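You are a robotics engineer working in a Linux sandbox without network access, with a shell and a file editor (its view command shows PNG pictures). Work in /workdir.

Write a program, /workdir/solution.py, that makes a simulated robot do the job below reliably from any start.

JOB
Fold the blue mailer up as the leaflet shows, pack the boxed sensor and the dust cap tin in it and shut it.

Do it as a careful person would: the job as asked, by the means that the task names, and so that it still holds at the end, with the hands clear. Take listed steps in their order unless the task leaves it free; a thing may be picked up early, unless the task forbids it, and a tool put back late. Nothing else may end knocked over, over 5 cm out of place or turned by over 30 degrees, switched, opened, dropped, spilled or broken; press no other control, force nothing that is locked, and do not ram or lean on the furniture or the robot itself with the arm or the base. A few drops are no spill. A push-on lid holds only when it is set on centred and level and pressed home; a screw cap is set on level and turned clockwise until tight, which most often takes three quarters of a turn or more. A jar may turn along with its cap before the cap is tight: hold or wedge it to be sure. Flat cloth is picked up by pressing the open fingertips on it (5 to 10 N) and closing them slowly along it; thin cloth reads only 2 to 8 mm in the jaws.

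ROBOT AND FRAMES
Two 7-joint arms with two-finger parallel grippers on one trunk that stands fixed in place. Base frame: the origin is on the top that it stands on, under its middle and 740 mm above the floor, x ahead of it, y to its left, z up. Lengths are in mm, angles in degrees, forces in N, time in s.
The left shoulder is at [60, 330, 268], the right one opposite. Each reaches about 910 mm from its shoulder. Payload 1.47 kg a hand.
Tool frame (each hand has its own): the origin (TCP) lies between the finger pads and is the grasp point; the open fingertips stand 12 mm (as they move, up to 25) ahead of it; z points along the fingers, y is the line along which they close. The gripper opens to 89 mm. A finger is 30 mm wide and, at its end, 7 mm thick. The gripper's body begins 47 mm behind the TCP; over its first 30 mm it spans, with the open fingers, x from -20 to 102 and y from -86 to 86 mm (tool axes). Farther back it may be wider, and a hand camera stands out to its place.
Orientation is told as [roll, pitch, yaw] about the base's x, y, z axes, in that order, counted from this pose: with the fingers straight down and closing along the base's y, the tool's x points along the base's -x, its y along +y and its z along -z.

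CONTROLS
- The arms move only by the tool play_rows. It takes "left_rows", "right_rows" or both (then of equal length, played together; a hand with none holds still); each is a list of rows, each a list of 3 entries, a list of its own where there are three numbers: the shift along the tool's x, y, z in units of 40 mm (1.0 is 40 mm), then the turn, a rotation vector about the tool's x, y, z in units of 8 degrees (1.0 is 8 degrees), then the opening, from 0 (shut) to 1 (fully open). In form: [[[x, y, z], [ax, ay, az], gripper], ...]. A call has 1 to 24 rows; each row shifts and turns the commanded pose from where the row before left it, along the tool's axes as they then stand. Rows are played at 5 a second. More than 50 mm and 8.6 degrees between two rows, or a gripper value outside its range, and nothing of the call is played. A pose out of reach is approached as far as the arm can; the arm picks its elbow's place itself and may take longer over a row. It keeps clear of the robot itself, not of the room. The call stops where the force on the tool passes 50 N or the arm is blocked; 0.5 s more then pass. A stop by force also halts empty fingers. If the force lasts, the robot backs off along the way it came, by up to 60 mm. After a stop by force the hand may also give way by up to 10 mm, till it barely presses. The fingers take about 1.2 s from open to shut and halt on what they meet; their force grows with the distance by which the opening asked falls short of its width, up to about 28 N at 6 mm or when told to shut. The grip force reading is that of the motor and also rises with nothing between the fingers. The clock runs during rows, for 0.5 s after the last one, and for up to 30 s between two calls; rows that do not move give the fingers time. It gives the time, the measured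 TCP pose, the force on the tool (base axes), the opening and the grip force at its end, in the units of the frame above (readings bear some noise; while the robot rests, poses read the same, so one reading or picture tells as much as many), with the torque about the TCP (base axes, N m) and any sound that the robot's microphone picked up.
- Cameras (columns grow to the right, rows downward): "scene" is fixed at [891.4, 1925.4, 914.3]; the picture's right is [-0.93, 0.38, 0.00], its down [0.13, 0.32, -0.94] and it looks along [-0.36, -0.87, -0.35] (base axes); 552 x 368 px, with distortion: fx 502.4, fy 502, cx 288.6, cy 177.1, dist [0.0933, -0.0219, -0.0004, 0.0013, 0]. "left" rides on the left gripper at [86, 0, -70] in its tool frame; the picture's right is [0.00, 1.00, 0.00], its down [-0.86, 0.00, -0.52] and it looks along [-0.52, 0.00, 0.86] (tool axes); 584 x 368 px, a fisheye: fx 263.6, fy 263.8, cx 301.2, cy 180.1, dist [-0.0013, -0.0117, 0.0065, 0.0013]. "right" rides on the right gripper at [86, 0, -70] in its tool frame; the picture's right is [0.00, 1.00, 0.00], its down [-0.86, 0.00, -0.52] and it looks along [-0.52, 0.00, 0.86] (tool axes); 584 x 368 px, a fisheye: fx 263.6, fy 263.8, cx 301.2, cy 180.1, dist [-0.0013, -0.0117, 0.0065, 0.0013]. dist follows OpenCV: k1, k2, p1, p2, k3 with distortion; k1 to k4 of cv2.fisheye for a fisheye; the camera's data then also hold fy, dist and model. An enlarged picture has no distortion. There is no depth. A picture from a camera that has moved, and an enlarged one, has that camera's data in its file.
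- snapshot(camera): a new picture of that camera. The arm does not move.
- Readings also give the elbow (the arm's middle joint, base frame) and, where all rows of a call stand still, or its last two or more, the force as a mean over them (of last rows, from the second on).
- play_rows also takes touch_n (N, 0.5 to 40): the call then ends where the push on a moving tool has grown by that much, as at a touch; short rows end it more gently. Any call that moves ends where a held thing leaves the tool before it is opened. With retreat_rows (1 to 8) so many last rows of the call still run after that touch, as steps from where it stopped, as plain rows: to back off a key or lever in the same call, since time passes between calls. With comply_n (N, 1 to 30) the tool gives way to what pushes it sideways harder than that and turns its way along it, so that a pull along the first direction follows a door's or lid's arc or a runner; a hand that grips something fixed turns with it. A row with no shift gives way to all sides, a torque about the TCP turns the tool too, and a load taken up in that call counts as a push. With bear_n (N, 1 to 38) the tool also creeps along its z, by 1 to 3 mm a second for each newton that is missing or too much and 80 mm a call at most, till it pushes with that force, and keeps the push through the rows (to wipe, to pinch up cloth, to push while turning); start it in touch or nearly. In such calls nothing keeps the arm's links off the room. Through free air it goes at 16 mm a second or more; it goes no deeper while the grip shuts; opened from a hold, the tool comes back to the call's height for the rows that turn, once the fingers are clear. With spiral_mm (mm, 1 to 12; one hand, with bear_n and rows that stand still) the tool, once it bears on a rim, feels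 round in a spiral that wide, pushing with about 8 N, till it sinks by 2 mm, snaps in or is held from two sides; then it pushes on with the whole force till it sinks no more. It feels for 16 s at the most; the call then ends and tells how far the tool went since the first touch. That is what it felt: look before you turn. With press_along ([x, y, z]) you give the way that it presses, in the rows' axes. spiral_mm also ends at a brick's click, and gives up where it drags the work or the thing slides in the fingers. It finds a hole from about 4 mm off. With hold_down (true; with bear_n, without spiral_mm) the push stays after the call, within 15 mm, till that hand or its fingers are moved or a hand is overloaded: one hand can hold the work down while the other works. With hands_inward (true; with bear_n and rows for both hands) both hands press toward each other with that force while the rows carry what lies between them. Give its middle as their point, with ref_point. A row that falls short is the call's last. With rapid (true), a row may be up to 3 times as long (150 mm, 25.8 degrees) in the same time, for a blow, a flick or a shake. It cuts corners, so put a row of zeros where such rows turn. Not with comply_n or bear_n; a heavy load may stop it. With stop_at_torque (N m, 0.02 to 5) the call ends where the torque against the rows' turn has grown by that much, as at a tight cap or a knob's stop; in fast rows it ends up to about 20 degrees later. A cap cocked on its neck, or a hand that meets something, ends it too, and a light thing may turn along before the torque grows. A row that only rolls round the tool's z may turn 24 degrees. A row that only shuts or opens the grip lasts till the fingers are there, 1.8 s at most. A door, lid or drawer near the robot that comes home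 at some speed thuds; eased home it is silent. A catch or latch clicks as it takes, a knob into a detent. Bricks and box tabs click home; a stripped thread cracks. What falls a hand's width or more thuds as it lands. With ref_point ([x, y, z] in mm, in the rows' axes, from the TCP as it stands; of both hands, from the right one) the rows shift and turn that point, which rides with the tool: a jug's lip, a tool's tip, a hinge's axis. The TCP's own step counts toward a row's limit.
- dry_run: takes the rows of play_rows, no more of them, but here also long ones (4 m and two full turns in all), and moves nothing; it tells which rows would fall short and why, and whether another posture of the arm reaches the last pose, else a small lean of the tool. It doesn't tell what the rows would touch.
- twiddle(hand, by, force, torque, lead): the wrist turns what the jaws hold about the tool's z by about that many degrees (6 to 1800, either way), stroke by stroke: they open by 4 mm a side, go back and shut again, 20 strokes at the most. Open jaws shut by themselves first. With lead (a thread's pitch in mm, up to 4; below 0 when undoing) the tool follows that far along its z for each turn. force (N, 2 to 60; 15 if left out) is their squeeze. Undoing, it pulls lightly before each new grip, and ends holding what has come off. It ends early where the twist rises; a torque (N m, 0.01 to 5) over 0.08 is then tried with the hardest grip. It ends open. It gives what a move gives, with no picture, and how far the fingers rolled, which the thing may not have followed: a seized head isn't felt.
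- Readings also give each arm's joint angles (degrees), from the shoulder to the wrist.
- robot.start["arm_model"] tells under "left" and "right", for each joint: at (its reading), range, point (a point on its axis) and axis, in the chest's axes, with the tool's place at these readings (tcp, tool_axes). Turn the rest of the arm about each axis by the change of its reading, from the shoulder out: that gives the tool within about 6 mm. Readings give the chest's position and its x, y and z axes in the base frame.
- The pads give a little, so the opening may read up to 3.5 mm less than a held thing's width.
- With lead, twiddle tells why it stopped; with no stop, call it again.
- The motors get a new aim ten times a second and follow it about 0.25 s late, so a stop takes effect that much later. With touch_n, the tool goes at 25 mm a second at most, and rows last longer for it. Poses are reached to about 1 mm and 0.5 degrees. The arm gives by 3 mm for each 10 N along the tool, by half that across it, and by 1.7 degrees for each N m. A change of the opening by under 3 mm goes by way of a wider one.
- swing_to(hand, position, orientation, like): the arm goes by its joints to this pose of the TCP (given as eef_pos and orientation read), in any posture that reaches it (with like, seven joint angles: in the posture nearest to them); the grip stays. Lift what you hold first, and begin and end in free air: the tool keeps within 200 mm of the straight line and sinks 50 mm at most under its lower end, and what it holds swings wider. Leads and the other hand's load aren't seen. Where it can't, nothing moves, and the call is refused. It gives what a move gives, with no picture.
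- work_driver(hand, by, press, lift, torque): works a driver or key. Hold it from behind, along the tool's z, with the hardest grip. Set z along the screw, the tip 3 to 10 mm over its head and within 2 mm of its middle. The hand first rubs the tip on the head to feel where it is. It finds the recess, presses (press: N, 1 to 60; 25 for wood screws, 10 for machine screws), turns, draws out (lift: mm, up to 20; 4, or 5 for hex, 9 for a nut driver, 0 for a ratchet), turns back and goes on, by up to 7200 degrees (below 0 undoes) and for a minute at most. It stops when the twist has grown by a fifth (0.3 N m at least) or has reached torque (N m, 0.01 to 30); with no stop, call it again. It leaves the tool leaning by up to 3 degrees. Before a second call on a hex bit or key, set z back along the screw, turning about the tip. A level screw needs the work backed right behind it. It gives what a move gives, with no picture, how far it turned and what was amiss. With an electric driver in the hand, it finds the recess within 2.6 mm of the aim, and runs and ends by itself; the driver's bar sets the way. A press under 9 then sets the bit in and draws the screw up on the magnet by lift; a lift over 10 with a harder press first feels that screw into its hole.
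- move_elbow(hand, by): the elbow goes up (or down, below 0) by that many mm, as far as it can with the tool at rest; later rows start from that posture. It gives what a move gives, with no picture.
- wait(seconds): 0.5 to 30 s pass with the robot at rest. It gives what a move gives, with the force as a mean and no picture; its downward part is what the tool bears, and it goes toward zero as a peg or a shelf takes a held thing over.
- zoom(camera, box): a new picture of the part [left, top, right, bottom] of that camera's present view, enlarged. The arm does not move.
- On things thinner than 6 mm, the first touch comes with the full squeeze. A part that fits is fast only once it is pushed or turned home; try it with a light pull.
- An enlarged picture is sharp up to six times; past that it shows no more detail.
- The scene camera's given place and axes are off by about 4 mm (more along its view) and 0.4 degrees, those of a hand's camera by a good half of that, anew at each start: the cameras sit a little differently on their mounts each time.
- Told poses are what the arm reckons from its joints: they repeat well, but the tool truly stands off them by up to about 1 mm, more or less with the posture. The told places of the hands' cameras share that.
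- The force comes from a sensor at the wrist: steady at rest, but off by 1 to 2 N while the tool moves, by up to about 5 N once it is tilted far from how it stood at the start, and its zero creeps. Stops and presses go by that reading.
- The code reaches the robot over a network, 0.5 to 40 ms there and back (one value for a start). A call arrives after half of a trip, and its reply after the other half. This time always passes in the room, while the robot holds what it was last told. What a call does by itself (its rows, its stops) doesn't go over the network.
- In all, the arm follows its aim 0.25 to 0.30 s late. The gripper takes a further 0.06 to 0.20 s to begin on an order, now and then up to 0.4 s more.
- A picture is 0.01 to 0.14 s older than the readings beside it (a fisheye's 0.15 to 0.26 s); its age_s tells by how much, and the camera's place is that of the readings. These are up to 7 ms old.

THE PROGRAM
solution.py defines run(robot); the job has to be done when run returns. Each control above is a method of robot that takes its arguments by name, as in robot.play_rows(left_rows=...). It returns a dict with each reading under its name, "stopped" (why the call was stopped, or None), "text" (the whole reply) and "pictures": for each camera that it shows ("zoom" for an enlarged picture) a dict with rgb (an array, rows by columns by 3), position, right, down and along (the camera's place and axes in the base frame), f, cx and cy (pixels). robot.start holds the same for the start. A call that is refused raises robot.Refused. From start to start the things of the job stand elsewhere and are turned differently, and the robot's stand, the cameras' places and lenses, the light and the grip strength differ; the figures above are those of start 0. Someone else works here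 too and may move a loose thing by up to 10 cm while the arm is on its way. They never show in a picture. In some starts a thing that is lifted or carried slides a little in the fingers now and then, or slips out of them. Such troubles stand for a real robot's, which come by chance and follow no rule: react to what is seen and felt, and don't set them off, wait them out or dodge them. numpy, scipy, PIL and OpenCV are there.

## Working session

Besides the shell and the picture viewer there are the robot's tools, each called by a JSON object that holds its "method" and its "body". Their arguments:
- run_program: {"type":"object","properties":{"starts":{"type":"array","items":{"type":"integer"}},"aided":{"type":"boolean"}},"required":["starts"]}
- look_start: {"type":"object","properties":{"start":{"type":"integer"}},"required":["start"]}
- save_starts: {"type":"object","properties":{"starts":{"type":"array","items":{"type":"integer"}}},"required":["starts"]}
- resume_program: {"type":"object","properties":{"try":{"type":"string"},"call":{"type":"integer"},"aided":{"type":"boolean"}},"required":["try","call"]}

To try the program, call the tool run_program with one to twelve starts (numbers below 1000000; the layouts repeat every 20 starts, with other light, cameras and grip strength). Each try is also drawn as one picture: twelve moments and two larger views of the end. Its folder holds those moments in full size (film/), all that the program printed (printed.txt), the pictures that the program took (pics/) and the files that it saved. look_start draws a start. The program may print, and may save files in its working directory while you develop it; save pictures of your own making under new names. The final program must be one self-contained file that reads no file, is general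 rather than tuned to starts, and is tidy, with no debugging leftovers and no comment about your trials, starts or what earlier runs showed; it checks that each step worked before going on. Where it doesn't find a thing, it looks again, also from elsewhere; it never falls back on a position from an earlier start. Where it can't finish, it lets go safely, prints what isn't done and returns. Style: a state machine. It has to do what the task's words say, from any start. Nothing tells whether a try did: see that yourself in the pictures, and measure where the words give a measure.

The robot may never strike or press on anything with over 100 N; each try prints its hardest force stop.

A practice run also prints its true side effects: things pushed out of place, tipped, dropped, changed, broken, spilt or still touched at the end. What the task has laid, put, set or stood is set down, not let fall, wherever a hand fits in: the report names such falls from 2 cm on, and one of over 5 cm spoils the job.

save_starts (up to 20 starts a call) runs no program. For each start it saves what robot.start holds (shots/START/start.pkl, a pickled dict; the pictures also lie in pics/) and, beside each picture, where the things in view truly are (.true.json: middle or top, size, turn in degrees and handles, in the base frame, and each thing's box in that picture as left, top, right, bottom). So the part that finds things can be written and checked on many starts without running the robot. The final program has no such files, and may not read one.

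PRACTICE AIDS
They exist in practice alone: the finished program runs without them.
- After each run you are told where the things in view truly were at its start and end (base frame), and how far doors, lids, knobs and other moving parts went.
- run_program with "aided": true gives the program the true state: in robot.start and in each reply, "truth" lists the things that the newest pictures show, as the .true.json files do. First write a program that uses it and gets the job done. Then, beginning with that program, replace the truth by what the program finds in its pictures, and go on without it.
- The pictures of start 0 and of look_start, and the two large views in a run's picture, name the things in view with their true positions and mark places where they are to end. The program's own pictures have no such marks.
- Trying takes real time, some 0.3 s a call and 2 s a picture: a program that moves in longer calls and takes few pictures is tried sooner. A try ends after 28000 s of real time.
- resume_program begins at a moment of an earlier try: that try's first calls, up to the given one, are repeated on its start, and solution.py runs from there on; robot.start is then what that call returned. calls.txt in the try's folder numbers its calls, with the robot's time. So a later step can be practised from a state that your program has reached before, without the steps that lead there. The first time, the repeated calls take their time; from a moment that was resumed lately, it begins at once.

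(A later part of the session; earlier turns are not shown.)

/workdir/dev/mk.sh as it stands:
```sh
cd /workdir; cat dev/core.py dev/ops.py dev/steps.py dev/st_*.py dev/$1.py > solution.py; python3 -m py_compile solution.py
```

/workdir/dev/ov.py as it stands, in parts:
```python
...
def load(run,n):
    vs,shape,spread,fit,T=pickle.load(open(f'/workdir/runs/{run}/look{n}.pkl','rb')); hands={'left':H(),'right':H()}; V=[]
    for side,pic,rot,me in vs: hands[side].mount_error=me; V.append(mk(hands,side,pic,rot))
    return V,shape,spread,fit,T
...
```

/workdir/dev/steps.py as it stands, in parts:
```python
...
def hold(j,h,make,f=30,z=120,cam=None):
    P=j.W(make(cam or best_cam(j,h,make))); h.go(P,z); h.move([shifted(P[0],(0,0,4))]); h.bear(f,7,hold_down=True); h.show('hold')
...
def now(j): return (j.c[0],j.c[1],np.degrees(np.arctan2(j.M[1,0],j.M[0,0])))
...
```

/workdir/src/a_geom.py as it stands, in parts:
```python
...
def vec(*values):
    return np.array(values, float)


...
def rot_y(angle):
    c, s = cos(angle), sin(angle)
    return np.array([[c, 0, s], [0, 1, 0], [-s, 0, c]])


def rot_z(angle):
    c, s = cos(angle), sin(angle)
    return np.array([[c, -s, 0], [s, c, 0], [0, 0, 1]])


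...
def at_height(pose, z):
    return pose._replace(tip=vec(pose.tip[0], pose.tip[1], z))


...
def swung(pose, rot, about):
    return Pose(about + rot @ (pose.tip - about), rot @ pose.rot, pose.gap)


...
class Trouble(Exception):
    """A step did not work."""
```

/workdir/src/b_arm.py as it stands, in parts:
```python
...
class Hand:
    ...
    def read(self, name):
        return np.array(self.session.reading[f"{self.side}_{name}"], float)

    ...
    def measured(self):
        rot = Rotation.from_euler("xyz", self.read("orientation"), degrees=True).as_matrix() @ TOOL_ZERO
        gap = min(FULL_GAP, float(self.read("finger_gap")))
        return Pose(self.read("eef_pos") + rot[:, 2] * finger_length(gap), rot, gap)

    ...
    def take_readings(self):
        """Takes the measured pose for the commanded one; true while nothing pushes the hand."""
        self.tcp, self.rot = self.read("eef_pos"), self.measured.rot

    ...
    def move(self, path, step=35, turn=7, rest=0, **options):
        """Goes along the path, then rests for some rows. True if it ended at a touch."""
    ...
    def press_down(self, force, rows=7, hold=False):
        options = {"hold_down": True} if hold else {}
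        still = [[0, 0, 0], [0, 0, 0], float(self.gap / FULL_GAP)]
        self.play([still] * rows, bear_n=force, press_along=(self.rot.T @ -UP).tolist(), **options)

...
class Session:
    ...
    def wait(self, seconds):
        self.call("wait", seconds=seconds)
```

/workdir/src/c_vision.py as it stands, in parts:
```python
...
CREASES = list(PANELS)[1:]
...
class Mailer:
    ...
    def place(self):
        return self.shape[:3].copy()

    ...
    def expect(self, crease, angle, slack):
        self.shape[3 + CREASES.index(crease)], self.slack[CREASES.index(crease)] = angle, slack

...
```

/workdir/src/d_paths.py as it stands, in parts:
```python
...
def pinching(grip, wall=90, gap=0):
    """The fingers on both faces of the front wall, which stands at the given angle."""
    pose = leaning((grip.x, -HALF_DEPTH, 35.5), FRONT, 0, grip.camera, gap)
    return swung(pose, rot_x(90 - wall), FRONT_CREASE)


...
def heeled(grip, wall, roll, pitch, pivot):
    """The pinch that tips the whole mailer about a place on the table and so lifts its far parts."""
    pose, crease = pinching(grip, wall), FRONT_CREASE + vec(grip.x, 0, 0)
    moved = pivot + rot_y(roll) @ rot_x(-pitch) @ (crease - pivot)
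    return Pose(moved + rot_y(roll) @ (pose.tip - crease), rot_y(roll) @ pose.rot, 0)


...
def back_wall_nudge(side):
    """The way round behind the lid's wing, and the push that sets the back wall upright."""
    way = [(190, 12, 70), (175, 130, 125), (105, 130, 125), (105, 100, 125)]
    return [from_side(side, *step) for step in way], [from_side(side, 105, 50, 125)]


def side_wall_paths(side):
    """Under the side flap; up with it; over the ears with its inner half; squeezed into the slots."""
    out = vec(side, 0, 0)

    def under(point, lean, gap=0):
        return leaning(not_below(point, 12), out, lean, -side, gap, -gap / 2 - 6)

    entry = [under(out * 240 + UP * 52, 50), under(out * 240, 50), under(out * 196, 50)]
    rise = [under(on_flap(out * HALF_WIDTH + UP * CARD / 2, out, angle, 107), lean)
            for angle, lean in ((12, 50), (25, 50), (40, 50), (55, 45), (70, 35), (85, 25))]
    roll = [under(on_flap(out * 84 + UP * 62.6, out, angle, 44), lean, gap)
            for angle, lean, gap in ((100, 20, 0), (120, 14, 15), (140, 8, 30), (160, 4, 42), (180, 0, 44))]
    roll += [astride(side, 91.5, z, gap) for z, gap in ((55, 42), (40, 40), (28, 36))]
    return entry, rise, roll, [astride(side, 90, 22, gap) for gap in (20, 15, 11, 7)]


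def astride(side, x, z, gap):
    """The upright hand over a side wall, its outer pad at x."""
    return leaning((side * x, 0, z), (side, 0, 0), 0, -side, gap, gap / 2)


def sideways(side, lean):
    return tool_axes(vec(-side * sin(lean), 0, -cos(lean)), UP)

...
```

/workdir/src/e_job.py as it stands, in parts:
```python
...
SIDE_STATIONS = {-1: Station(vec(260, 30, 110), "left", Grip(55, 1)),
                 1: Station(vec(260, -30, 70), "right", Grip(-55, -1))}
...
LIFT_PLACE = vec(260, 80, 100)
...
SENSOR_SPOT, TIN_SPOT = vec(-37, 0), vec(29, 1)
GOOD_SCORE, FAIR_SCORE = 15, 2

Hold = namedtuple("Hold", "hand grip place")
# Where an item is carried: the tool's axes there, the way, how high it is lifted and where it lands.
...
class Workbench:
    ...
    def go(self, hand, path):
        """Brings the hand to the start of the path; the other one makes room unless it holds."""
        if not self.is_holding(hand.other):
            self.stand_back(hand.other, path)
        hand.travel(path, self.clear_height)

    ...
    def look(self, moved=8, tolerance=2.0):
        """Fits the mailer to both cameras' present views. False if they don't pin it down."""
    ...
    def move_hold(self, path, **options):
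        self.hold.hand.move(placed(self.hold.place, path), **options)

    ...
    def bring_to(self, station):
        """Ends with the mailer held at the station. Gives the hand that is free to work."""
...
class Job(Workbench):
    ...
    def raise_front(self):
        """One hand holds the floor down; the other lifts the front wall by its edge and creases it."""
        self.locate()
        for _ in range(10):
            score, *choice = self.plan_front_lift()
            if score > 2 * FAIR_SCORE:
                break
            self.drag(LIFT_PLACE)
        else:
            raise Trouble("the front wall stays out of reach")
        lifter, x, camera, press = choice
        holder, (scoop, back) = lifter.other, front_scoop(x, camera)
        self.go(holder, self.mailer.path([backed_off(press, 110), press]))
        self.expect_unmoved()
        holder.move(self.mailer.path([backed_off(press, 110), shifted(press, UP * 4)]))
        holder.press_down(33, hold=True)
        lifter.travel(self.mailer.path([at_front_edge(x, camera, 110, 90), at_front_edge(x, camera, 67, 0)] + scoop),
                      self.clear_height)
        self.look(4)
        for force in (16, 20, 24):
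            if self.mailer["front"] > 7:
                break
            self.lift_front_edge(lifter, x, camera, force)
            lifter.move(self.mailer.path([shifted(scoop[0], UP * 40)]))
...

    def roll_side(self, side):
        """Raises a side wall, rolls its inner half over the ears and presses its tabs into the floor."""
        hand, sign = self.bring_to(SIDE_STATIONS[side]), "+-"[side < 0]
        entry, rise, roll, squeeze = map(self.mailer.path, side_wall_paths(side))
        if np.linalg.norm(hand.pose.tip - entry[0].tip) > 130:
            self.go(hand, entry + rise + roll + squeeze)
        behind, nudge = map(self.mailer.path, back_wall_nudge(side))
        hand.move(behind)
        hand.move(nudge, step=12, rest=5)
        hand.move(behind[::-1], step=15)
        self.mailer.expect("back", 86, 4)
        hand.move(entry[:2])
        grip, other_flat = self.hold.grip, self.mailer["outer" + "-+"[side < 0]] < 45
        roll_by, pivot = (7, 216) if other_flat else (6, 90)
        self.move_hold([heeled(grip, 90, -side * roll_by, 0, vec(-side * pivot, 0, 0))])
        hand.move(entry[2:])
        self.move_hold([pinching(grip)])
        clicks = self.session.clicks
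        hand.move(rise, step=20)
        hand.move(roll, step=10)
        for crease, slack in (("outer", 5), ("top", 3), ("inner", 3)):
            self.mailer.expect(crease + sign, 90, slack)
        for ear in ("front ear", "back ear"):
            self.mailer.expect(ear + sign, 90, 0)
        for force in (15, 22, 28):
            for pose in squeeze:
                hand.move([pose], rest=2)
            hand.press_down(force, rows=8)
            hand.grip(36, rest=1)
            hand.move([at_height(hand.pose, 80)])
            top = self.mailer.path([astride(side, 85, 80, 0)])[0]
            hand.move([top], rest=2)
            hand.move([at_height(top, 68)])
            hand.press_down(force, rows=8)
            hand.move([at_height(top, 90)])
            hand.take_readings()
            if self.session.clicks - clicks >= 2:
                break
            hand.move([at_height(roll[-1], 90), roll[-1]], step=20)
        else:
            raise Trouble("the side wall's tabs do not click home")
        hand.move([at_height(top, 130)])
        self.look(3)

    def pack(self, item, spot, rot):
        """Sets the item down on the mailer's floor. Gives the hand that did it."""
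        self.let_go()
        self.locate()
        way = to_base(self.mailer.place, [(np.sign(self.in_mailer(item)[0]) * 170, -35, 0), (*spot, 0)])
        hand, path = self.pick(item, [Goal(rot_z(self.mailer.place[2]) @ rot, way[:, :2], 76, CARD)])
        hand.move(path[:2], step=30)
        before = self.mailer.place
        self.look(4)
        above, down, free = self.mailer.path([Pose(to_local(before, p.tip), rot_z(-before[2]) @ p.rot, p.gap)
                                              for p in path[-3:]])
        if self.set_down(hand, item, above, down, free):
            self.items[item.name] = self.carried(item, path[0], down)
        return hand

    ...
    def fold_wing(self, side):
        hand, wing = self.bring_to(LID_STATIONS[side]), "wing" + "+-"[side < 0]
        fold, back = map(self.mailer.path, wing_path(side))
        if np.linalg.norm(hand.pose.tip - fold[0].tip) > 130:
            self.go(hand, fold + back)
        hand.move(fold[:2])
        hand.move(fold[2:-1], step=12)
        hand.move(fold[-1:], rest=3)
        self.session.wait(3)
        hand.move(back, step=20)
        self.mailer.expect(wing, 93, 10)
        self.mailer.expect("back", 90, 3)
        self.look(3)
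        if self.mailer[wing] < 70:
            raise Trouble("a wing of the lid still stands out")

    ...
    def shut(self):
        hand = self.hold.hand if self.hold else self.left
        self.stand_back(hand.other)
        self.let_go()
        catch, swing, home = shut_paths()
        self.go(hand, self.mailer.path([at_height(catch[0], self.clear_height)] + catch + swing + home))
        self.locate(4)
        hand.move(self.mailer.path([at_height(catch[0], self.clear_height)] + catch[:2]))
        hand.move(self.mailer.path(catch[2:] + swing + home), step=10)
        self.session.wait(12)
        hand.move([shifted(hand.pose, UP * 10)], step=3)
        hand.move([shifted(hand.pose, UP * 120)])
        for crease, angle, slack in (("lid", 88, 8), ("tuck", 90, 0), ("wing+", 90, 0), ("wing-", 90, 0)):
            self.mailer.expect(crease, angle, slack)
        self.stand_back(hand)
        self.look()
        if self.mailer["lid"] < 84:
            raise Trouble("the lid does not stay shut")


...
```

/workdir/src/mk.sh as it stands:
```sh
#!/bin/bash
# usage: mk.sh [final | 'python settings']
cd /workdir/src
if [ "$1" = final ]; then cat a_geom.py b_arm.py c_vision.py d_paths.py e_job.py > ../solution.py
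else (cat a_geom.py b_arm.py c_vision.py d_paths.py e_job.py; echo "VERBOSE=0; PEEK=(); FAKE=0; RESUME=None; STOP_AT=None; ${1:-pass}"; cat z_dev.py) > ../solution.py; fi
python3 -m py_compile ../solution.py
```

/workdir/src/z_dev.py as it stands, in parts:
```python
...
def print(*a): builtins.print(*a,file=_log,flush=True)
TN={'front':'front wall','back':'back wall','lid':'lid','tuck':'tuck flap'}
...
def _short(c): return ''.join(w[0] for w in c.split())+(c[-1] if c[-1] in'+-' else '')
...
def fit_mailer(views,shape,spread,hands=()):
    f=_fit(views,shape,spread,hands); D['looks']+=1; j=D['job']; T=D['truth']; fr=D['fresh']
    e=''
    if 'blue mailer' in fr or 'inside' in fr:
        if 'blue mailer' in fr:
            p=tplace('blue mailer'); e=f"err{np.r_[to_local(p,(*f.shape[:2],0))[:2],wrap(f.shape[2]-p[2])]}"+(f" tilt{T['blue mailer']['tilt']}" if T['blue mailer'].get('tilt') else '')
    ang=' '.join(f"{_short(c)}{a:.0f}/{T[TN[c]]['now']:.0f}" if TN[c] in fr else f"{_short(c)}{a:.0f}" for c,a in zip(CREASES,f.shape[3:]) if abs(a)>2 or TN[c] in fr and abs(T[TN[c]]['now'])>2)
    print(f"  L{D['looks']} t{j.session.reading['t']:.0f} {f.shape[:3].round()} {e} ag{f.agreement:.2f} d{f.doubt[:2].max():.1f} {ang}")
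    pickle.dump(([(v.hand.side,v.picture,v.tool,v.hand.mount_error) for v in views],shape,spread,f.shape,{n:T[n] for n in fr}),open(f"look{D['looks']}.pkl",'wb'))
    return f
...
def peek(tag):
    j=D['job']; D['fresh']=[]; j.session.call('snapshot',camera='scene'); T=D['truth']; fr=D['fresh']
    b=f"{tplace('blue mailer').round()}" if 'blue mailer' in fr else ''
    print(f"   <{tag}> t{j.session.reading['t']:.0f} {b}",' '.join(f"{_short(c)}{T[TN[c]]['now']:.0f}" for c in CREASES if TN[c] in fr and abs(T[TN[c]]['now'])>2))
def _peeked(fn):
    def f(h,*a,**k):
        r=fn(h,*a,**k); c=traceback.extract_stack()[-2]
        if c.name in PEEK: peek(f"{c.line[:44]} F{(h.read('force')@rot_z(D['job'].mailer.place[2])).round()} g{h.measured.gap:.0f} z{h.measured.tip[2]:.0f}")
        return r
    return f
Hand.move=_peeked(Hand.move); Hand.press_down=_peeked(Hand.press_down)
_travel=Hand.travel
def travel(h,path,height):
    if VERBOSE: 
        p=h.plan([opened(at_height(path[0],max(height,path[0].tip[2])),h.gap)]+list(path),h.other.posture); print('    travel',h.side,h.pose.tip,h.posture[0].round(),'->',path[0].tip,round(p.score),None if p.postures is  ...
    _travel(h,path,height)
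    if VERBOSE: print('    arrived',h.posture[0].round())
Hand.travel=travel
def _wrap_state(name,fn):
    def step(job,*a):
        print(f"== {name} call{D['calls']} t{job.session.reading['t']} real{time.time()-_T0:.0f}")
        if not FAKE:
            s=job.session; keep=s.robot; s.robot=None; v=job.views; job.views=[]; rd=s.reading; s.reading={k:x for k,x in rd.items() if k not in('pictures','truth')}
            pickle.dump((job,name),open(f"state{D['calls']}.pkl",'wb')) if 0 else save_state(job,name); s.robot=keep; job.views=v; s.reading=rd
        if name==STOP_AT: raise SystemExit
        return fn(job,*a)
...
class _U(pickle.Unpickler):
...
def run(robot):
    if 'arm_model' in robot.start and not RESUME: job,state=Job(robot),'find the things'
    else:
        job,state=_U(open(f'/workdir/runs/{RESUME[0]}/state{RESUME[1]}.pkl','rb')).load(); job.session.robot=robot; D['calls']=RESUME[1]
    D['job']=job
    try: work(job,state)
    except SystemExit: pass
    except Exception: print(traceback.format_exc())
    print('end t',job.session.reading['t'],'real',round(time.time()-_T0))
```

```bash
cd /workdir; cut -c1-250 runs/036_start0/log.txt | sed -n '/== raise the back/,$p'
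```

```text
== raise the back wall call106 t155.0 real220
    STOP 169.8 stopped in row 3 (left hand): the force on the tool passed its limit a raise_back/press_down
  L10 t171 [272. 112. 183.] err[ 2.2 -0.2  0.1] tilt1 ag0.81 d1.6 f87/86 b9/8 l5/6 fe+-7/-8 fe--7/-8
  L11 t187 [273. 115. 179.] err[-0.9 -0.6 -0.2] ag0.53 d1.9 f88/86 b33/35 l5/2 fe+-7/-8 fe--7
  L12 t187 [273. 114. 179.] err[-1.3 -0.  -0.4] ag0.56 d1.7 f89/86 b33/35 l5/2 fe+-7/-8 fe--7
  L13 t212 [272. 118. 180.] err[ 0.3 -2.7  1. ] ag0.71 d1.5 f89/86 b84/88 l5/1 fe+-7/-8 be+-9/-14 fe--7 be--12/-14
    STOP 216.0 stopped in row 3 (left hand): the held thing left the tool; the comman raise_back
== fold the left ears call138 t217.4 real347
  L14 t218 [271. 117. 180.] err[ 0.7 -1.8  0.6] ag0.92 d0.4 f89/86 b87/88 l5/1 fe+-7/-8 be+-10/-14 fe--7 be--13/-14
  L15 t230 [272. 116. 179.] err[ 0.1 -0.8  0.3] ag0.95 d0.3 f89/86 b88/88 fe+-7/-8 be+-11/-14 fe--4/-8 be--13
  L16 t241 [260.  30. 110.] err[1.2 0.9 0.2] ag0.89 d0.4 f92/90 b84/82 fe+-7/-8 be+-14/-14 fe--6/-8 be--12
  L17 t269 [260.  29. 110.] err[-0.2  1.  -0. ] ag0.82 d0.3 f92/90 b77/76 fe+-8/-8 be+-14/-14 fe-90/92 be-91/87
== lock the left wall call169 t269.4 real451
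    REACH 272.0 roll_side ["right hand out of reach, approached as far as the arm can: row 8 (row 8: the arm would meet the robot's body; short by 35.0 mm and 0.0 degrees)"] [array([ -7., -44.,   7., 177.,  50.,  80., -48.])] [array([ 193., -169.,  1
   <hand.move(behind) F[-1. -0.  0.] g0 z121> t272 [261.  30. 110.] f90 b76 fe+-8 be+-14 fe-92 be-87
   <hand.move(nudge, step=12, rest=5) F[-0.  1.  0.] g0 z121> t275 [261.  30. 110.] f93 b93 l4 fe+-8 be+-14 fe-92 be-87 w-7
   <hand.move(behind[::-1], step=15) F[-0. -0.  0.] g0 z65> t282 [261.  30. 110.] f90 b89 fe+-8 be+-14 be-87
   <hand.move(entry[:2]) F[ 0. -0.  0.] g0 z7> t283 [260.  30. 110.] f90 b89 fe+-8 be+-14 fe-92
   <hand.move(entry[2:]) F[-1.  0.  0.] g0 z7> t285 [260.  30. 110.] f84 b87 fe+-8 be+-14 o+4 fe-92 be-87
   <hand.move(rise, step=20) F[-1.  0.  0.] g0 z105> t289 [260.  30. 110.] f90 b86 fe+-8 be+-14 fe-92 be-88 o-81 t-6 i-6
   <hand.move(roll, step=10) F[ 1. -1.  1.] g36 z28> t293 [260.  30. 110.] f90 b86 fe+-8 fe-91 be-89 o-89 t-98 i-46
   <hand.move([pose], rest=2) F[1. 1. 6.] g22 z23> t295 [260.  30. 110.] f90 b86 fe+-8 fe-89 be-89 o-89 t-97 i-64
   <hand.move([pose], rest=2) F[3. 0. 5.] g21 z23> t296 [261.  29. 110.] f90 b86 fe+-8 fe-89 be-89 o-89 t-91 i-72
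   <hand.move([pose], rest=2) F[ 4. -1.  5.] g19 z23> t297 [261.  29. 110.] f90 b86 fe+-8 fe-89 be-89 o-89 t-86 i-80
   <hand.move([pose], rest=2) F[4. 1. 8.] g18 z24> t298 [261.  29. 110.] f90 b86 fe+-8 fe-89 be-89 o-89 t-80 i-89
   <hand.press_down(force, rows=8) F[-2.  2. 15.] g10 z23> t301 [261.  29. 110.] f90 b86 fe+-8 fe-90 be-90 o-90 t-71 i-109
   <hand.move([at_height(hand.pose, 80)]) F[-0.  0.  0.] g36 z74> t304 [260.  30. 110.] f90 b86 fe+-8 fe-90 be-90 o-90 t-80 i-100
   <hand.move([top], rest=2) F[-1. -0.  0.] g0 z74> t306 [260.  30. 110.] f90 b86 fe+-8 fe-90 be-90 o-90 t-80 i-99
    heard 306.6  click, click
   <hand.move([at_height(top, 68)]) F[-1.  1.  5.] g0 z64> t307 [260.  30. 110.] f90 b86 fe+-8 fe-90 be-90 o-90 t-83 i-96
   <hand.press_down(force, rows=8) F[-2.  4. 16.] g0 z64> t309 [260.  30. 110.] f90 b86 fe+-8 fe-90 be-90 o-90 t-84 i-95
   <hand.move([at_height(top, 90)]) F[-0.  0.  0.] g0 z84> t310 [260.  30. 110.] f90 b86 fe+-8 fe-90 be-89 o-90 t-84 i-95
   <hand.move([at_height(top, 130)]) F[-0. -0.  0.] g0 z130> t311 [260.  30. 110.] f90 b86 fe+-8 be-89 o-90 t-84 i-95
  L18 t312 [260.  28. 110.] err[-1.5  0.7  0.1] ag0.74 d0.3 f92/90 b87/86 fe+-8/-8 be+-14 fe-90 be-90/89 o-91/90 t-90/84 i-90/95
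== fold the right ears call211 t311.7 real565
  L19 t316 [260.  28. 110.] err[-1.4  0.8  0.1] ag0.80 d0.3 f87/90 b87/86 fe+-7/-8 be+-13 fe-90 be-90/89 o-92/90 t-90/84 i-90/95
  L20 t331 [260.  31. 110.] err[ 1.3 -0.1  0.2] ag0.90 d0.3 f87/90 b87/86 fe+-8/-8 be+-11/-14 fe-90 be-90 o-90/90 t-90/84 i-90/95
  L21 t342 [259. -29.  70.] err[2.1 0.4 0.1] ag0.87 d0.4 f92/90 b88/86 fe+-6/-8 be+-14 fe-90 be-90/89 o-90/90 t-90/84 i-90/95
  L22 t370 [258. -28.  71.] err[2.6 0.5 0.7] ag0.75 d0.6 f92/90 b90/86 fe+90/91 be+91/90 fe-90 be-90/89 o-90/90 t-90/84 i-90/95
== lock the right wall call245 t369.9 real677
    REACH 372.5 roll_side ["left hand out of reach, approached as far as the arm can: row 7 (row 7: the arm would meet the robot's body; short by 12.0 mm and 0.0 degrees)"] [array([-10., -44.,   6., 177.,  48.,  81., -49.])] [array([193., 180., 137.]
   <hand.move(behind) F[ 0. -0. -0.] g0 z121> t372 [258. -31.  70.] f90 b86 fe+91 be+90 be-89 o-90 t-84 i-95
   <hand.move(nudge, step=12, rest=5) F[1. 1. 0.] g0 z120> t376 [259. -32.  70.] f90 b91 l7 fe+91 be+90 w+10 be-90 o-90 t-84 i-95
   <hand.move(behind[::-1], step=15) F[ 0. -0. -0.] g0 z64> t382 [259. -31.  70.] f91 b91 be-90 o-90 t-84 i-95
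   <hand.move(entry[:2]) F[ 0. -0. -0.] g0 z6> t384 [259. -31.  70.] f91 b91 fe+91 be-90 o-90 t-84 i-95
   <hand.move(entry[2:]) F[ 0. -1. -0.] g0 z6> t385 [258. -32.  70.] f91 b91 fe+91 be-90 o-90 t-84 i-95
   <hand.move(rise, step=20) F[ 1. -0.  0.] g0 z104> t389 [258. -31.  70.] f91 b83 fe+91 be+90 o+79 t+6 i+6 w+4 be-90 o-90 t-84 i-95
   <hand.move(roll, step=10) F[-1. -1.  2.] g36 z27> t393 [258. -31.  70.] f90 b83 fe+91 be+90 o+90 t+87 i+62 w+4 be-90 o-90 t-84 i-95
   <hand.move([pose], rest=2) F[-1.  0.  4.] g18 z22> t395 [259. -31.  70.] f90 b83 fe+89 be+89 o+89 t+77 i+93 w+4 be-89 o-90 t-84 i-95
    STOP 396.2 stopped in row 2 (left hand): the held thing left the tool; the comman roll_side
    STOP 397.7 stopped in row 2 (left hand): the held thing left the tool; the comman roll_side
   <hand.move([pose], rest=2) F[-3. -1.  0.] g16 z23> t399 [260. -28.  70.] f90 b83 fe+89 be+89 o+89 t+74 i+98 w+4 be-89 o-90 t-84 i-95
   <hand.move([pose], rest=2) F[-3. -0.  0.] g10 z22> t400 [259. -29.  70.] f90 b83 fe+90 be+90 o+90 t+69 i+110 w+4 be-89 o-90 t-84 i-95
   <hand.move([pose], rest=2) F[-5. -1.  0.] g10 z23> t401 [260. -28.  70.] f90 b83 fe+90 be+90 o+90 t+70 i+110 w+4 be-89 o-90 t-84 i-95
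    heard 403.2  click, click
   <hand.press_down(force, rows=8) F[-2.  1. 12.] g10 z15> t403 [260. -30.  70.] f90 b83 fe+90 be+90 o+90 t+80 i+100 w+4 be-89 o-90 t-84 i-95
   <hand.move([at_height(hand.pose, 80)]) F[-0. -1.  0.] g36 z75> t406 [259. -30.  70.] f90 fe+90 be+90 o+90 t+80 i+99 w+4 be-89 o-90 t-84 i-95
   <hand.move([top], rest=2) F[ 0. -0.  0.] g0 z75> t408 [259. -30.  70.] f90 fe+90 be+90 o+90 t+80 i+99 w+4 be-89 o-90 t-84 i-95
   <hand.move([at_height(top, 68)]) F[-1.  0.  4.] g0 z64> t409 [259. -31.  70.] f90 fe+90 be+90 o+90 t+80 i+99 w+4 be-89 o-90 t-84 i-95
   <hand.press_down(force, rows=8) F[ 2.  3. 15.] g0 z64> t411 [259. -31.  70.] f90 fe+90 be+90 o+90 t+80 i+99 w+4 be-89 o-90 t-84 i-95
   <hand.move([at_height(top, 90)]) F[ 0. -0.  0.] g0 z85> t412 [259. -30.  70.] f90 fe+90 be+90 o+90 t+80 i+99 w+4 be-89 o-90 t-84 i-95
   <hand.move([at_height(top, 130)]) F[ 0. -1. -0.] g0 z130> t413 [259. -30.  70.] f90 be+90 o+90 t+80 i+99 w+4 be-89 o-90 t-84 i-95
  L23 t414 [258. -27.  71.] err[2.4 1.5 1. ] ag0.60 d0.5 f92/90 b83 fe+90 be+90/90 o+91/90 t+90/80 i+90/99 w+0/4 fe-90 be-90/89 o-90/90 t-90/84 i-90/95
== pack the sensor call289 t413.9 real802
  L24 t419 [258. -28.  70.] err[2.5 2.2 0.3] ag0.63 d0.3 f88/90 b84/83 fe+90/90 be+90/90 o+91/90 t+90/80 i+90/99 w+0/4 fe-90 be-90 o-88/90 t-90/84 i-90/95
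  item boxed sensor [ 297. -280.  359.] share0.76 err[-0.9  0.4] z10.0 tilt0 
  L25 t441 [258. -30.  70.] err[0.9 1.5 0.1] ag0.88 d0.7 f91/90 b85/83 fe+90 be+90 o+92/90 t+90/80 i+90/99 fe-90 be-90/89 o-90/90 t-90/84 i-90/95
  L26 t450 [258. -29.  70.] err[1.  1.7 0. ] ag0.88 d0.5 f91/90 b85/83 fe+90 be+90 o+91 t+90/80 i+90/99 w+0/4 fe-90 be-90/89 o-89/90 t-89/84 i-90/95
  item boxed sensor [253. -46. 338.] share0.68 err[-0.1  0.4] z13.0 tilt0 in box [-16.9  -0.9]
  L27 t460 [258. -29.  70.] err[ 1.1  1.6 -0. ] ag0.87 d0.6 f91/90 b85/83 fe+90 be+90 o+91 t+90/80 i+90/99 w+0/4 fe-90 be-90/89 o-89/90 t-89/84 i-90/95
  item boxed sensor [246. -64. 338.] share0.68 err[-1.1  0.8] z13.0 tilt0 in box [-36.8  -0.7]
== pack the tin call324 t460.0 real866
  L28 t461 [258. -29.  70.] err[ 1.   1.6 -0. ] ag0.87 d0.6 f91/90 b85/83 fe+90 be+90 o+91 t+89/80 i+90/99 w+0/4 fe-90 be-90/89 o-89/90 t-89/84 i-90/95
  item dust cap tin [ 293. -371.   45.] share0.84 err[ 0.2 -1.2] z9.0 tilt0 
  L29 t477 [258. -30.  70.] err[0.1 1.2 0.4] ag0.84 d0.6 f92/90 b86/83 fe+90 be+90 o+89/90 t+89/80 i+90/99 w+0/4 fe-90/90 be-90/89 o-90/90 t-88/84 i-90/95
  L30 t488 [258. -30.  70.] err[ 0.6  1.5 -0.1] ag0.87 d0.5 f92/90 b85/83 fe+90 be+90 o+90/90 t+89/80 i+90/99 w+0/4 fe-90 be-90 o-90/90 t-88/84 i-90/95
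  item dust cap tin [266.  -1.  25.] share0.79 err[-1.   0.7] z12.0 tilt0 in box [29.7  2.1]
== fold the right wing call347 t487.9 real899
  L31 t489 [258. -30.  70.] err[ 0.6  1.5 -0.1] ag0.87 d0.5 f92/90 b85/83 fe+90 be+90 o+90/90 t+89/80 i+90/99 w+0/4 fe-90 be-90 o-90/90 t-88/84 i-90/95
  L32 t496 [257. -29.  70.] err[ 1.1  2.6 -0.2] ag0.82 d0.7 f91/90 b86/83 l-2/-1 fe+90/90 be+90 o+89/90 t+89/80 i+90/99 w+0/4 fe-90 be-90 o-91/90 t-88/84 i-90/95
  L33 t504 [271. -81.  60.] err[ 0.3 -0.8  0.2] ag0.80 d0.8 f90/90 b85/83 l-4/-1 fe+90/90 be+90/90 o+91/90 t+89/80 i+90/99 fe-90/90 be-90/89 o-92/90 t-88/84 i-90/95
  L34 t508 [268. -80.  60.] err[-0.4  3.5  0. ] ag0.74 d0.3 f91/90 b86/83 l-4 fe+90/90 be+90/90 o+89/90 t+89/80 i+90/99 fe-90/90 be-90/89 o-93/90 t-88/84 i-90/95
  L35 t530 [270. -80.  60.] err[0.5 1.1 0. ] ag0.83 d0.4 f92/90 b92/91 fe+90/90 be+90 o+90/90 t+89/80 i+90/99 w+93/78 fe-90/90 be-90 o-93/90 t-88/84 i-90/95
== fold the tuck flap call379 t529.7 real1011
  L36 t534 [270. -81.  60.] err[0.  0.7 0.2] ag0.81 d0.4 f93/90 b91/91 fe+90/90 be+90 o+89/90 t+89/80 i+90/99 w+91/78 fe-90/90 be-90 o-92/90 t-88/84 i-90/95
  L37 t551 [269. -79.  60.] err[ 0.6  2.1 -0.1] ag0.87 d0.5 f93/90 b93 fe+90 be+90 o+91/90 t+89/80 i+90/99 w+94/78 fe-90/90 be-90 o-89/90 t-88/84 i-90/95
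  L38 t562 [272.  81. 120.] err[ 0.8 -1.  -0.4] tilt1 ag0.78 d0.8 f89/91 b91/91 fe+90/90 be+90 o+91/90 t+89/80 i+90/99 w+85/78 fe-90 be-90 o-91/90 t-88/84 i-90/95
  L39 t566 [271.  79. 120.] err[-0.3  1.9 -0.1] tilt1 ag0.71 d1.0 f91/91 b91/91 fe+90/90 be+90 o+91/90 t+89/80 i+90/99 w+77/78 fe-90 be-90 o-89/90 t-88/84 i-90/95
   <hand.move(fold[:2]) F[-1.  0. -0.] g50 z201> t574 [272.  80. 120.] f91 b91 fe+90 o+90 t+80 i+99 o-90 t-84 i-95
   <hand.move(fold[2:3], rest=2) F[-2. -0.  0.] g3 z201> t577 [272.  80. 120.] f91 b91 l-3 fe+90 o+90 t+80 i+99 o-90 t-84 i-95
   <hand.move(fold[3:], rest=4) F[-2. -1.  5.] g3 z158> t582 [271.  79. 120.] f90 b87 t108 fe+90 o+90 t+80 i+99 o-90 t-84 i-95
   <hand.move(back) F[-0.  0.  0.] g36 z183> t586 [271.  79. 120.] f90 b87 fe+90 o+90 t+80 i+99 w+78 o-90 t-84 i-95
== fold the left wing call415 t586.0 real1154
  L40 t602 [273.  80. 120.] err[ 0.2 -0.9  0.3] ag0.76 d0.5 f93/91 b90/90 t53 fe+90/90 be+90 o+90/90 t+89/80 i+90/99 w+78 fe-90/90 be-90 o-91/90 t-88/84 i-90/95 w-91/94
== shut the lid call423 t601.5 real1212
  L41 t622 [272.  81. 120.] err[ 1.9 -0.5  0. ] ag0.96 d0.6 f94/91 b89/90 l2/-1 t51/56 fe+90 be+90 o+91/90 t+89/80 i+90/99 w+77/78 fe-90 be-90 o-89/90 t-88/84 i-90/95 w-93/94
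   <hand.move(self.mailer.path([at_height(catch[ F[ 0. -0.  1.] g52 z185> t624 [272.  79. 120.] f91 b90 t56 o+90 t+80 w+78 o-90 t-84 i-95 w-94
    STOP 631.8 stopped in row 8 (left hand): the force on the tool passed its limit a shut
Could not shut the lid: the left hand was stopped: stopped in row 8 (left hand): the force on the tool passed its limit at 51 N (the readings are from after the stop); the commanded pose is now the measured one.
Not done: shut the lid.
end t 634.5 real 1285
```

```bash
cd /workdir; ls runs/036_start0/film runs/036_start0/pics | tail -30; tail -12 runs/036_start0/calls.txt | cut -c1-300; cat runs/036_start0/printed.txt | tail -30 | cut -c1-300; ls start0 start0/pics; ls dev
```

```text
431_left.json
431_left.png
432_right.json
432_right.png
439_left.json
439_left.png
440_right.json
440_right.png
444_left.json
444_left.png
445_right.json
445_right.png
450_scene.json
450_scene.png
452_scene.json
452_scene.png
454_scene.json
454_scene.png
456_scene.json
456_scene.png
463_left.json
463_left.png
464_right.json
464_right.png
474_left.json
474_left.png
475_right.json
475_right.png
477_scene.json
477_scene.png
428 613.4 s play_rows
429 619.4 s play_rows
430 620.8 s play_rows
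431 621.8 s wait
432 621.8 s snapshot
433 621.9 s snapshot
434 623.7 s play_rows
435 623.7 s snapshot
436 629.7 s play_rows
437 631.8 s play_rows
438 633.1 s play_rows
439 634.5 s play_rows
solution.py:1805: UserWarning: Gimbal lock detected. Setting third angle to zero since it is not possible to uniquely determine all angles.
  _travel(h,path,height)
start0:
pics

start0/pics:
000_left.json
000_left.png
000_right.json
000_right.png
000_scene.json
000_scene.png
cam.py
core.py
e1.py
e10.py
e11.py
e12.py
e13.py
e14.py
e15.py
e16.py
e2.py
e3.py
e4.py
e5.py
e6.py
e7.py
e8.py
e9.py
fake.py
fake2.py
g1.py
g2.py
g3.py
geo.py
gripview.py
kin0.py
lib0.py
log.sh
mk.sh
ops.py
ortho_all.py
outline.py
ov.py
s1.py
s2.py
s3.py
scan.py
st_back.py
st_items.py
st_lid.py
st_side.py
steps.py
t.py
vt.py
ws.py
```

View /workdir/runs/036_start0/film.png

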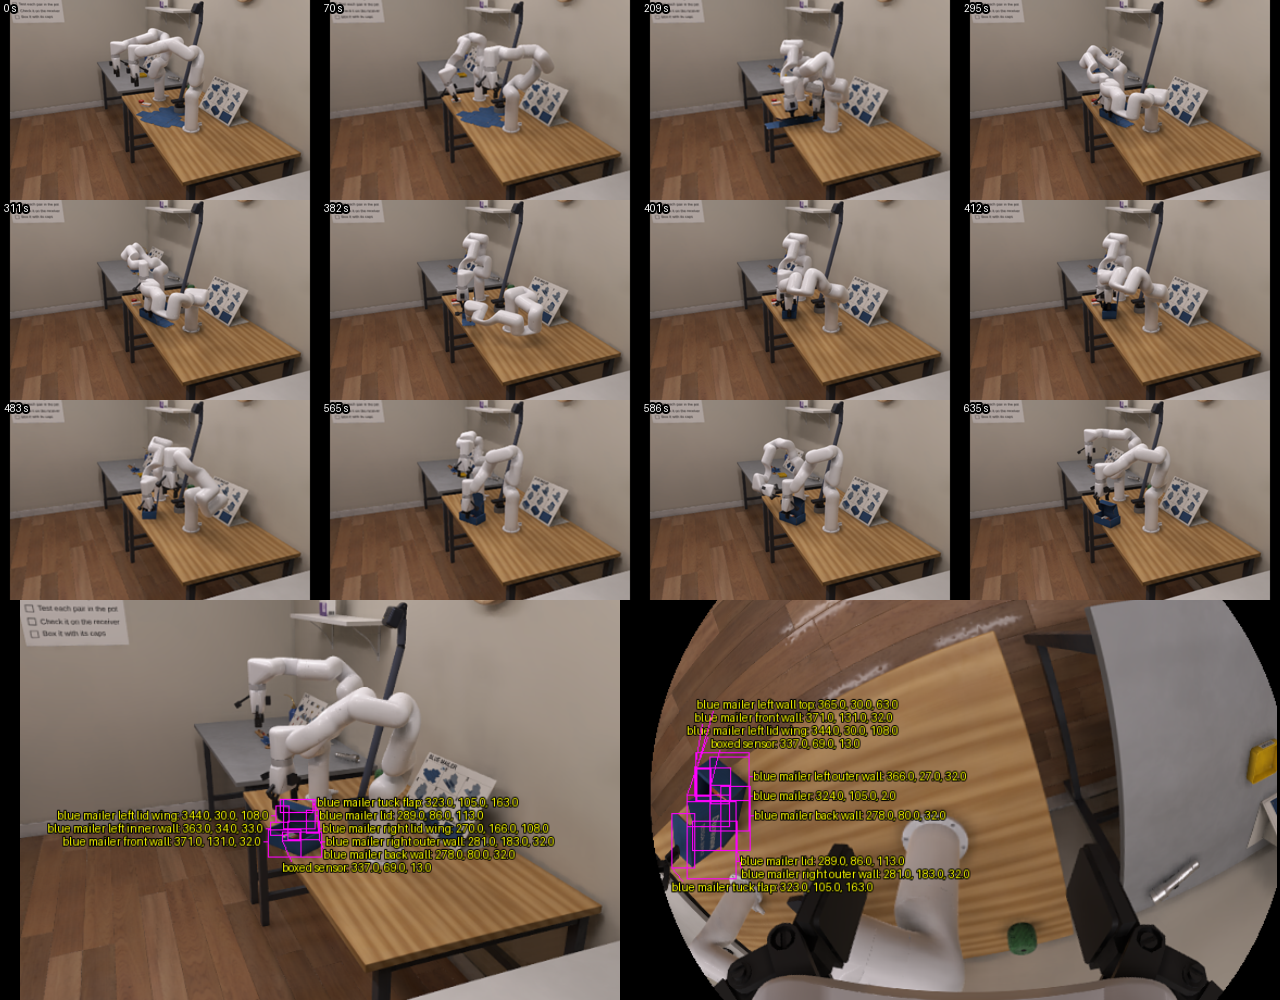

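```bash
cd /workdir/src; python3 - <<'E'
import re
p='z_dev.py'; s=open(p).read()
s=s.replace("""        r=fn(h,*a,**k); c=traceback.extract_stack()[-2]
        if c.name in PEEK:""","""        c=traceback.extract_stack()[-2]
        if c.name in PEEK and fn.__name__=='move' and any(w in c.line for w in SPLIT):
            path=list(a[0])
            for i,p in enumerate(path):
                kk=dict(k)
                if i<len(path)-1: kk.pop('rest',0)
                r=fn(h,[p],*a[1:],**kk); peek(f"{c.line[10:24]}#{i} F{(h.read('force')@rot_z(D['job'].mailer.place[2])).round()} g{h.measured.gap:.0f}")
                if r: break
            return r
        r=fn(h,*a,**k)
        if c.name in PEEK:""")
s=s.replace("""{c.line[:44]} F""","""{c.line[5:34]} F""")
s=s.replace("""    print(f"   <{tag}> t{j.session.reading['t']:.0f} {b}",' '.join(f"{_short(c)}{T[TN[c]]['now']:.0f}" for c in CREASES if TN[c] in fr and abs(T[TN[c]]['now'])>2))""",
"""    last=D.setdefault('last',{}); now={c:T[TN[c]]['now'] for c in CREASES if TN[c] in fr}; ch={c:a for c,a in now.items() if abs(a-last.get(c,0))>1.5}; last.update(ch)
    if 'blue mailer' in fr and T['blue mailer'].get('tilt'): b+=f" tilt{T['blue mailer']['tilt']}"
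    if b==last.get('b'): b=''
    else: last['b']=b
    print(f"   <{tag}> t{j.session.reading['t']:.0f} {b}",' '.join(f"{_short(c)}{a:.0f}" for c,a in ch.items()))""")
s=s.replace("""        job,state=_U(open(f'/workdir/runs/{RESUME[0]}/state{RESUME[1]}.pkl','rb')).load(); job.session.robot=robot; D['calls']=RESUME[1]""",
"""        opts=[(_U(open(f'/workdir/runs/{r}/state{n}.pkl','rb')).load(),n) for r,n in RESUME]
        (job,state),D['calls']=min(opts,key=lambda o:abs(o[0][0].session.reading['t']-robot.start['t'])); job.session.robot=robot""")
s=s.replace("if name==STOP_AT:","if name in STOP_AT:")
s=s.replace("""    ang=' '.join(f"{_short(c)}{a:.0f}/{T[TN[c]]['now']:.0f}" if TN[c] in fr else f"{_short(c)}{a:.0f}" for c,a in zip(CREASES,f.shape[3:]) if abs(a)>2 or TN[c] in fr and abs(T[TN[c]]['now'])>2)""",
"""    seen=D.setdefault('seen',{}); cur={c:(a,T[TN[c]]['now'] if TN[c] in fr else seen.get(c,(0,0))[1]) for c,a in zip(CREASES,f.shape[3:])}
    ch={c:v for c,v in cur.items() if abs(v[0]-seen.get(c,(0,0))[0])>4 or abs(v[1]-seen.get(c,(0,0))[1])>2}; seen.update(ch)
    ang=' '.join(f"{_short(c)}{a:.0f}/{t:.0f}" if TN[c] in fr else f"{_short(c)}{a:.0f}" for c,(a,t) in ch.items())""")
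open(p,'w').write(s)
p='mk.sh'; s=open(p).read()
s=s.replace("STOP_AT=None;","STOP_AT=(); SPLIT=();")
open(p,'w').write(s)

p='d_paths.py'; s=open(p).read()
s=s.replace("""    way = [(190, 12, 70), (175, 130, 125), (105, 130, 125), (105, 100, 125)]""","""    way = [(165, 12, 70), (148, 60, 125), (145, 118, 125), (105, 118, 125), (105, 100, 125)]""")
s=s.replace('''"""Under the side flap; up with it; over the ears with its inner half; squeezed into the slots."""''','''"""Under the side flap; up with it; over the ears with its inner half."""''')
s=s.replace("""    return entry, rise, roll, [astride(side, 90, 22, gap) for gap in (20, 15, 11, 7)]
""","""    return entry, rise, roll


def squeeze_path(side, lean):
    \"\"\"The hand rights itself as it shuts, so that the inner finger lifts the tabs over the floor.\"\"\"
    def at(share, gap):
        return swung(astride(side, 90, 22, gap), rot_y(-side * lean * share), vec(side * 90, 0, 59))

    return [at(1, 38), at(1, 22 + 0.65 * lean), at(0.7, 17 + 0.4 * lean), at(0.35, 12 + 0.2 * lean), at(0, 7)]
""")
open(p,'w').write(s)

p='e_job.py'; s=open(p).read()
a=s.index('    def roll_side(self, side):'); b=s.index('    def pack(self, item, spot, rot):')
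s=s[:a]+'''    def roll_side(self, side):
        """Raises a side wall, rolls its inner half over the ears and presses its tabs into the floor."""
        hand, sign = self.bring_to(SIDE_STATIONS[side]), "+-"[side < 0]
        entry, rise, roll = map(self.mailer.path, side_wall_paths(side))
        if np.linalg.norm(hand.pose.tip - entry[0].tip) > 130:
            self.go(hand, entry + rise + roll)
        grip, other_flat = self.hold.grip, self.mailer["outer" + "-+"[side < 0]] < 45
        if other_flat:
            behind, nudge = map(self.mailer.path, back_wall_nudge(side))
            hand.move(behind)
            hand.move(nudge, step=12, rest=5)
            hand.move(behind[::-1], step=25)
            self.mailer.expect("back", 86, 4)
        hand.move(entry[:2])
        roll_by, pivot = (7, 216) if other_flat else (6, 90)
        self.move_hold([heeled(grip, 90, -side * roll_by, 0, vec(-side * pivot, 0, 0))])
        hand.move(entry[2:])
        self.move_hold([pinching(grip)])
        clicks = self.session.clicks
        hand.move(rise, step=20)
        hand.move(roll, step=10)
        for crease, slack in (("outer", 5), ("top", 3), ("inner", 3)):
            self.mailer.expect(crease + sign, 90, slack)
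        for ear in ("front ear", "back ear"):
            self.mailer.expect(ear + sign, 90, 0)
        for lean in (8, 12, 16):
            for pose in self.mailer.path(squeeze_path(side, lean)):
                hand.move([pose], step=3, turn=1.5, rest=2)
            if hand.measured.gap < 13:
                break
        hand.press_down(15, rows=8)
        hand.grip(36, rest=1)
        hand.move([at_height(hand.pose, 80)])
        top = self.mailer.path([astride(side, 85, 80, 0)])[0]
        hand.move([top], rest=2)
        for force in (15, 25):
            hand.move([at_height(top, 68)])
            hand.press_down(force, rows=8)
            hand.move([at_height(top, 90)])
            hand.take_readings()
            if self.session.clicks - clicks >= 2:
                break
        else:
            raise Trouble("the side wall's tabs do not click home")
        hand.move([at_height(top, 130)])
        self.look(3)

'''+s[b:]
s=s.replace("press_down(33, hold=True)","press_down(HOLD_FORCE, hold=True)")
s=s.replace("GOOD_SCORE, FAIR_SCORE = 15, 2\n","GOOD_SCORE, FAIR_SCORE = 15, 2\nHOLD_FORCE = 27\n")
s=s.replace("""            if score > 2 * FAIR_SCORE:
                break""","""            if score > 2 * FAIR_SCORE and np.hypot(*(self.mailer.place - LIFT_PLACE)[:2]) < 190:
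                break""")
s=s.replace("""        self.session.wait(3)
        hand.move(back, step=20)""","""        self.session.wait(8)
        hand.move(back, step=20)""")
s=s.replace("hand.move(self.mailer.path(catch[2:] + swing + home), step=10)","hand.move(self.mailer.path(catch[2:] + swing + home), step=10, touch_n=20)")
open(p,'w').write(s)
E
./mk.sh 'TRIES=1; PEEK=("roll_side","fold_wing","shut"); SPLIT=("fold[2:-1]","back, step","catch[2:]"); RESUME=[("036_start0",347),("036_start7",171)]; STOP_AT=("pack the sensor",)'
```

```text
(no output)
```

{"method": "resume_program", "body": {"try": "036_start0", "call": 347, "aided": true}}

```text
start 0: the program ran to its end; ended at 679 s after 154 calls; force stops 1, the hardest at 50 N; side effects: none; picture: runs/037_start0/film.png
truly, at the start (base frame, mm): blue mailer middle [199.0, 81.0, 2.0], turned 126.0 degrees; boxed sensor middle [225.0, -218.0, 10.0], turned -41.0 degrees; blue mailer inside top [196.0, 79.0, 3.0], turned 126.0 degrees; dust cap tin middle [240.0, -320.0, 9.0], turned -59.0 degrees; blue mailer left front ear middle [330.0, 42.0, 2.0], turned to -0.0 degrees (shut 90.0, open 0.0); blue mailer left wall top middle [289.0, -42.0, 2.0], turned to 0.0 degrees (shut 90.0, open 0.0); blue mailer left outer wall middle [269.0, -15.0, 2.0], turned to -0.0 degrees (shut 90.0, open 0.0); blue mailer left inner wall middle [309.0, -69.0, 2.0], turned to 0.0 degrees (shut 90.0, open 0.0); blue mailer front wall middle [267.0, 131.0, 2.0], turned to 0.0 degrees (shut 90.0, open 0.0); blue mailer left back ear middle [196.0, -55.0, 2.0], turned to 0.0 degrees (shut 90.0, open 0.0); blue mailer back wall middle [131.0, 32.0, 2.0], turned to -0.0 degrees (shut 90.0, open 0.0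); blue mailer right front ear middle [202.0, 218.0, 2.0], turned to -0.0 degrees (shut 90.0, open 0.0); blue mailer right outer wall middle [129.0, 178.0, 2.0], turned to -0.0 degrees (shut 90.0, open 0.0); blue mailer left lid wing middle [123.0, -97.0, 2.0], turned to 0.0 degrees (shut 90.0, open 0.0); blue mailer right wall top middle [110.0, 205.0, 2.0], turned to 0.0 degrees (shut 90.0, open 0.0); blue mailer lid middle [65.0, -16.0, 2.0], turned to -0.0 degrees (shut 90.0, open 0.0)
truly, at the end (base frame, mm): blue mailer middle [264.0, 76.0, 2.0], turned 121.0 degrees; boxed sensor middle [285.0, 46.0, 13.0], turned 30.0 degrees; blue mailer inside top [260.0, 74.0, 3.0], turned 121.0 degrees; dust cap tin middle [250.0, 103.0, 12.0], turned 17.0 degrees; blue mailer right lid wing middle [210.0, 136.0, 107.0], turned to 85.7 degrees (shut 90.0, open 0.0); blue mailer tuck flap middle [267.0, 78.0, 164.0], turned to 69.1 degrees (shut 90.0, open 0.0); blue mailer right wall top middle [220.0, 150.0, 62.0], turned to 93.9 degrees (shut 90.0, open 0.0)
truly, parts that move: blue mailer left front ear turns from 90 (shut) to 0 (open) degrees: -0 at the start, -19.9 to 159.5 on the way, 89.5 at the end; blue mailer left wall top turns from 90 (shut) to 0 (open) degrees: 0 at the start, 0 to 97.9 on the way, 84.3 at the end; blue mailer left outer wall turns from 90 (shut) to 0 (open) degrees: -0 at the start, -0.7 to 90.4 on the way, 89.6 at the end; blue mailer left inner wall turns from 90 (shut) to 0 (open) degrees: 0 at the start, 0 to 109.7 on the way, 94.9 at the end; blue mailer front wall turns from 90 (shut) to 0 (open) degrees: 0 at the start, 0 to 145.2 on the way, 90.1 at the end; blue mailer left back ear turns from 90 (shut) to 0 (open) degrees: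 0 at the start, -30.6 to 151.3 on the way, 89.5 at the end; blue mailer back wall turns from 90 (shut) to 0 (open) degrees: -0 at the start, -0 to 148.8 on the way, 91.1 at the end; blue mailer right front ear turns from 90 (shut) to 0 (open) degrees: -0 at the start, -19.9 to 157.9 on the way, 89.5 at the end
solution.py:1832: UserWarning: Gimbal lock detected. Setting third angle to zero since it is not possible to uniquely determine all angles.
  _travel(h,path,height)
```

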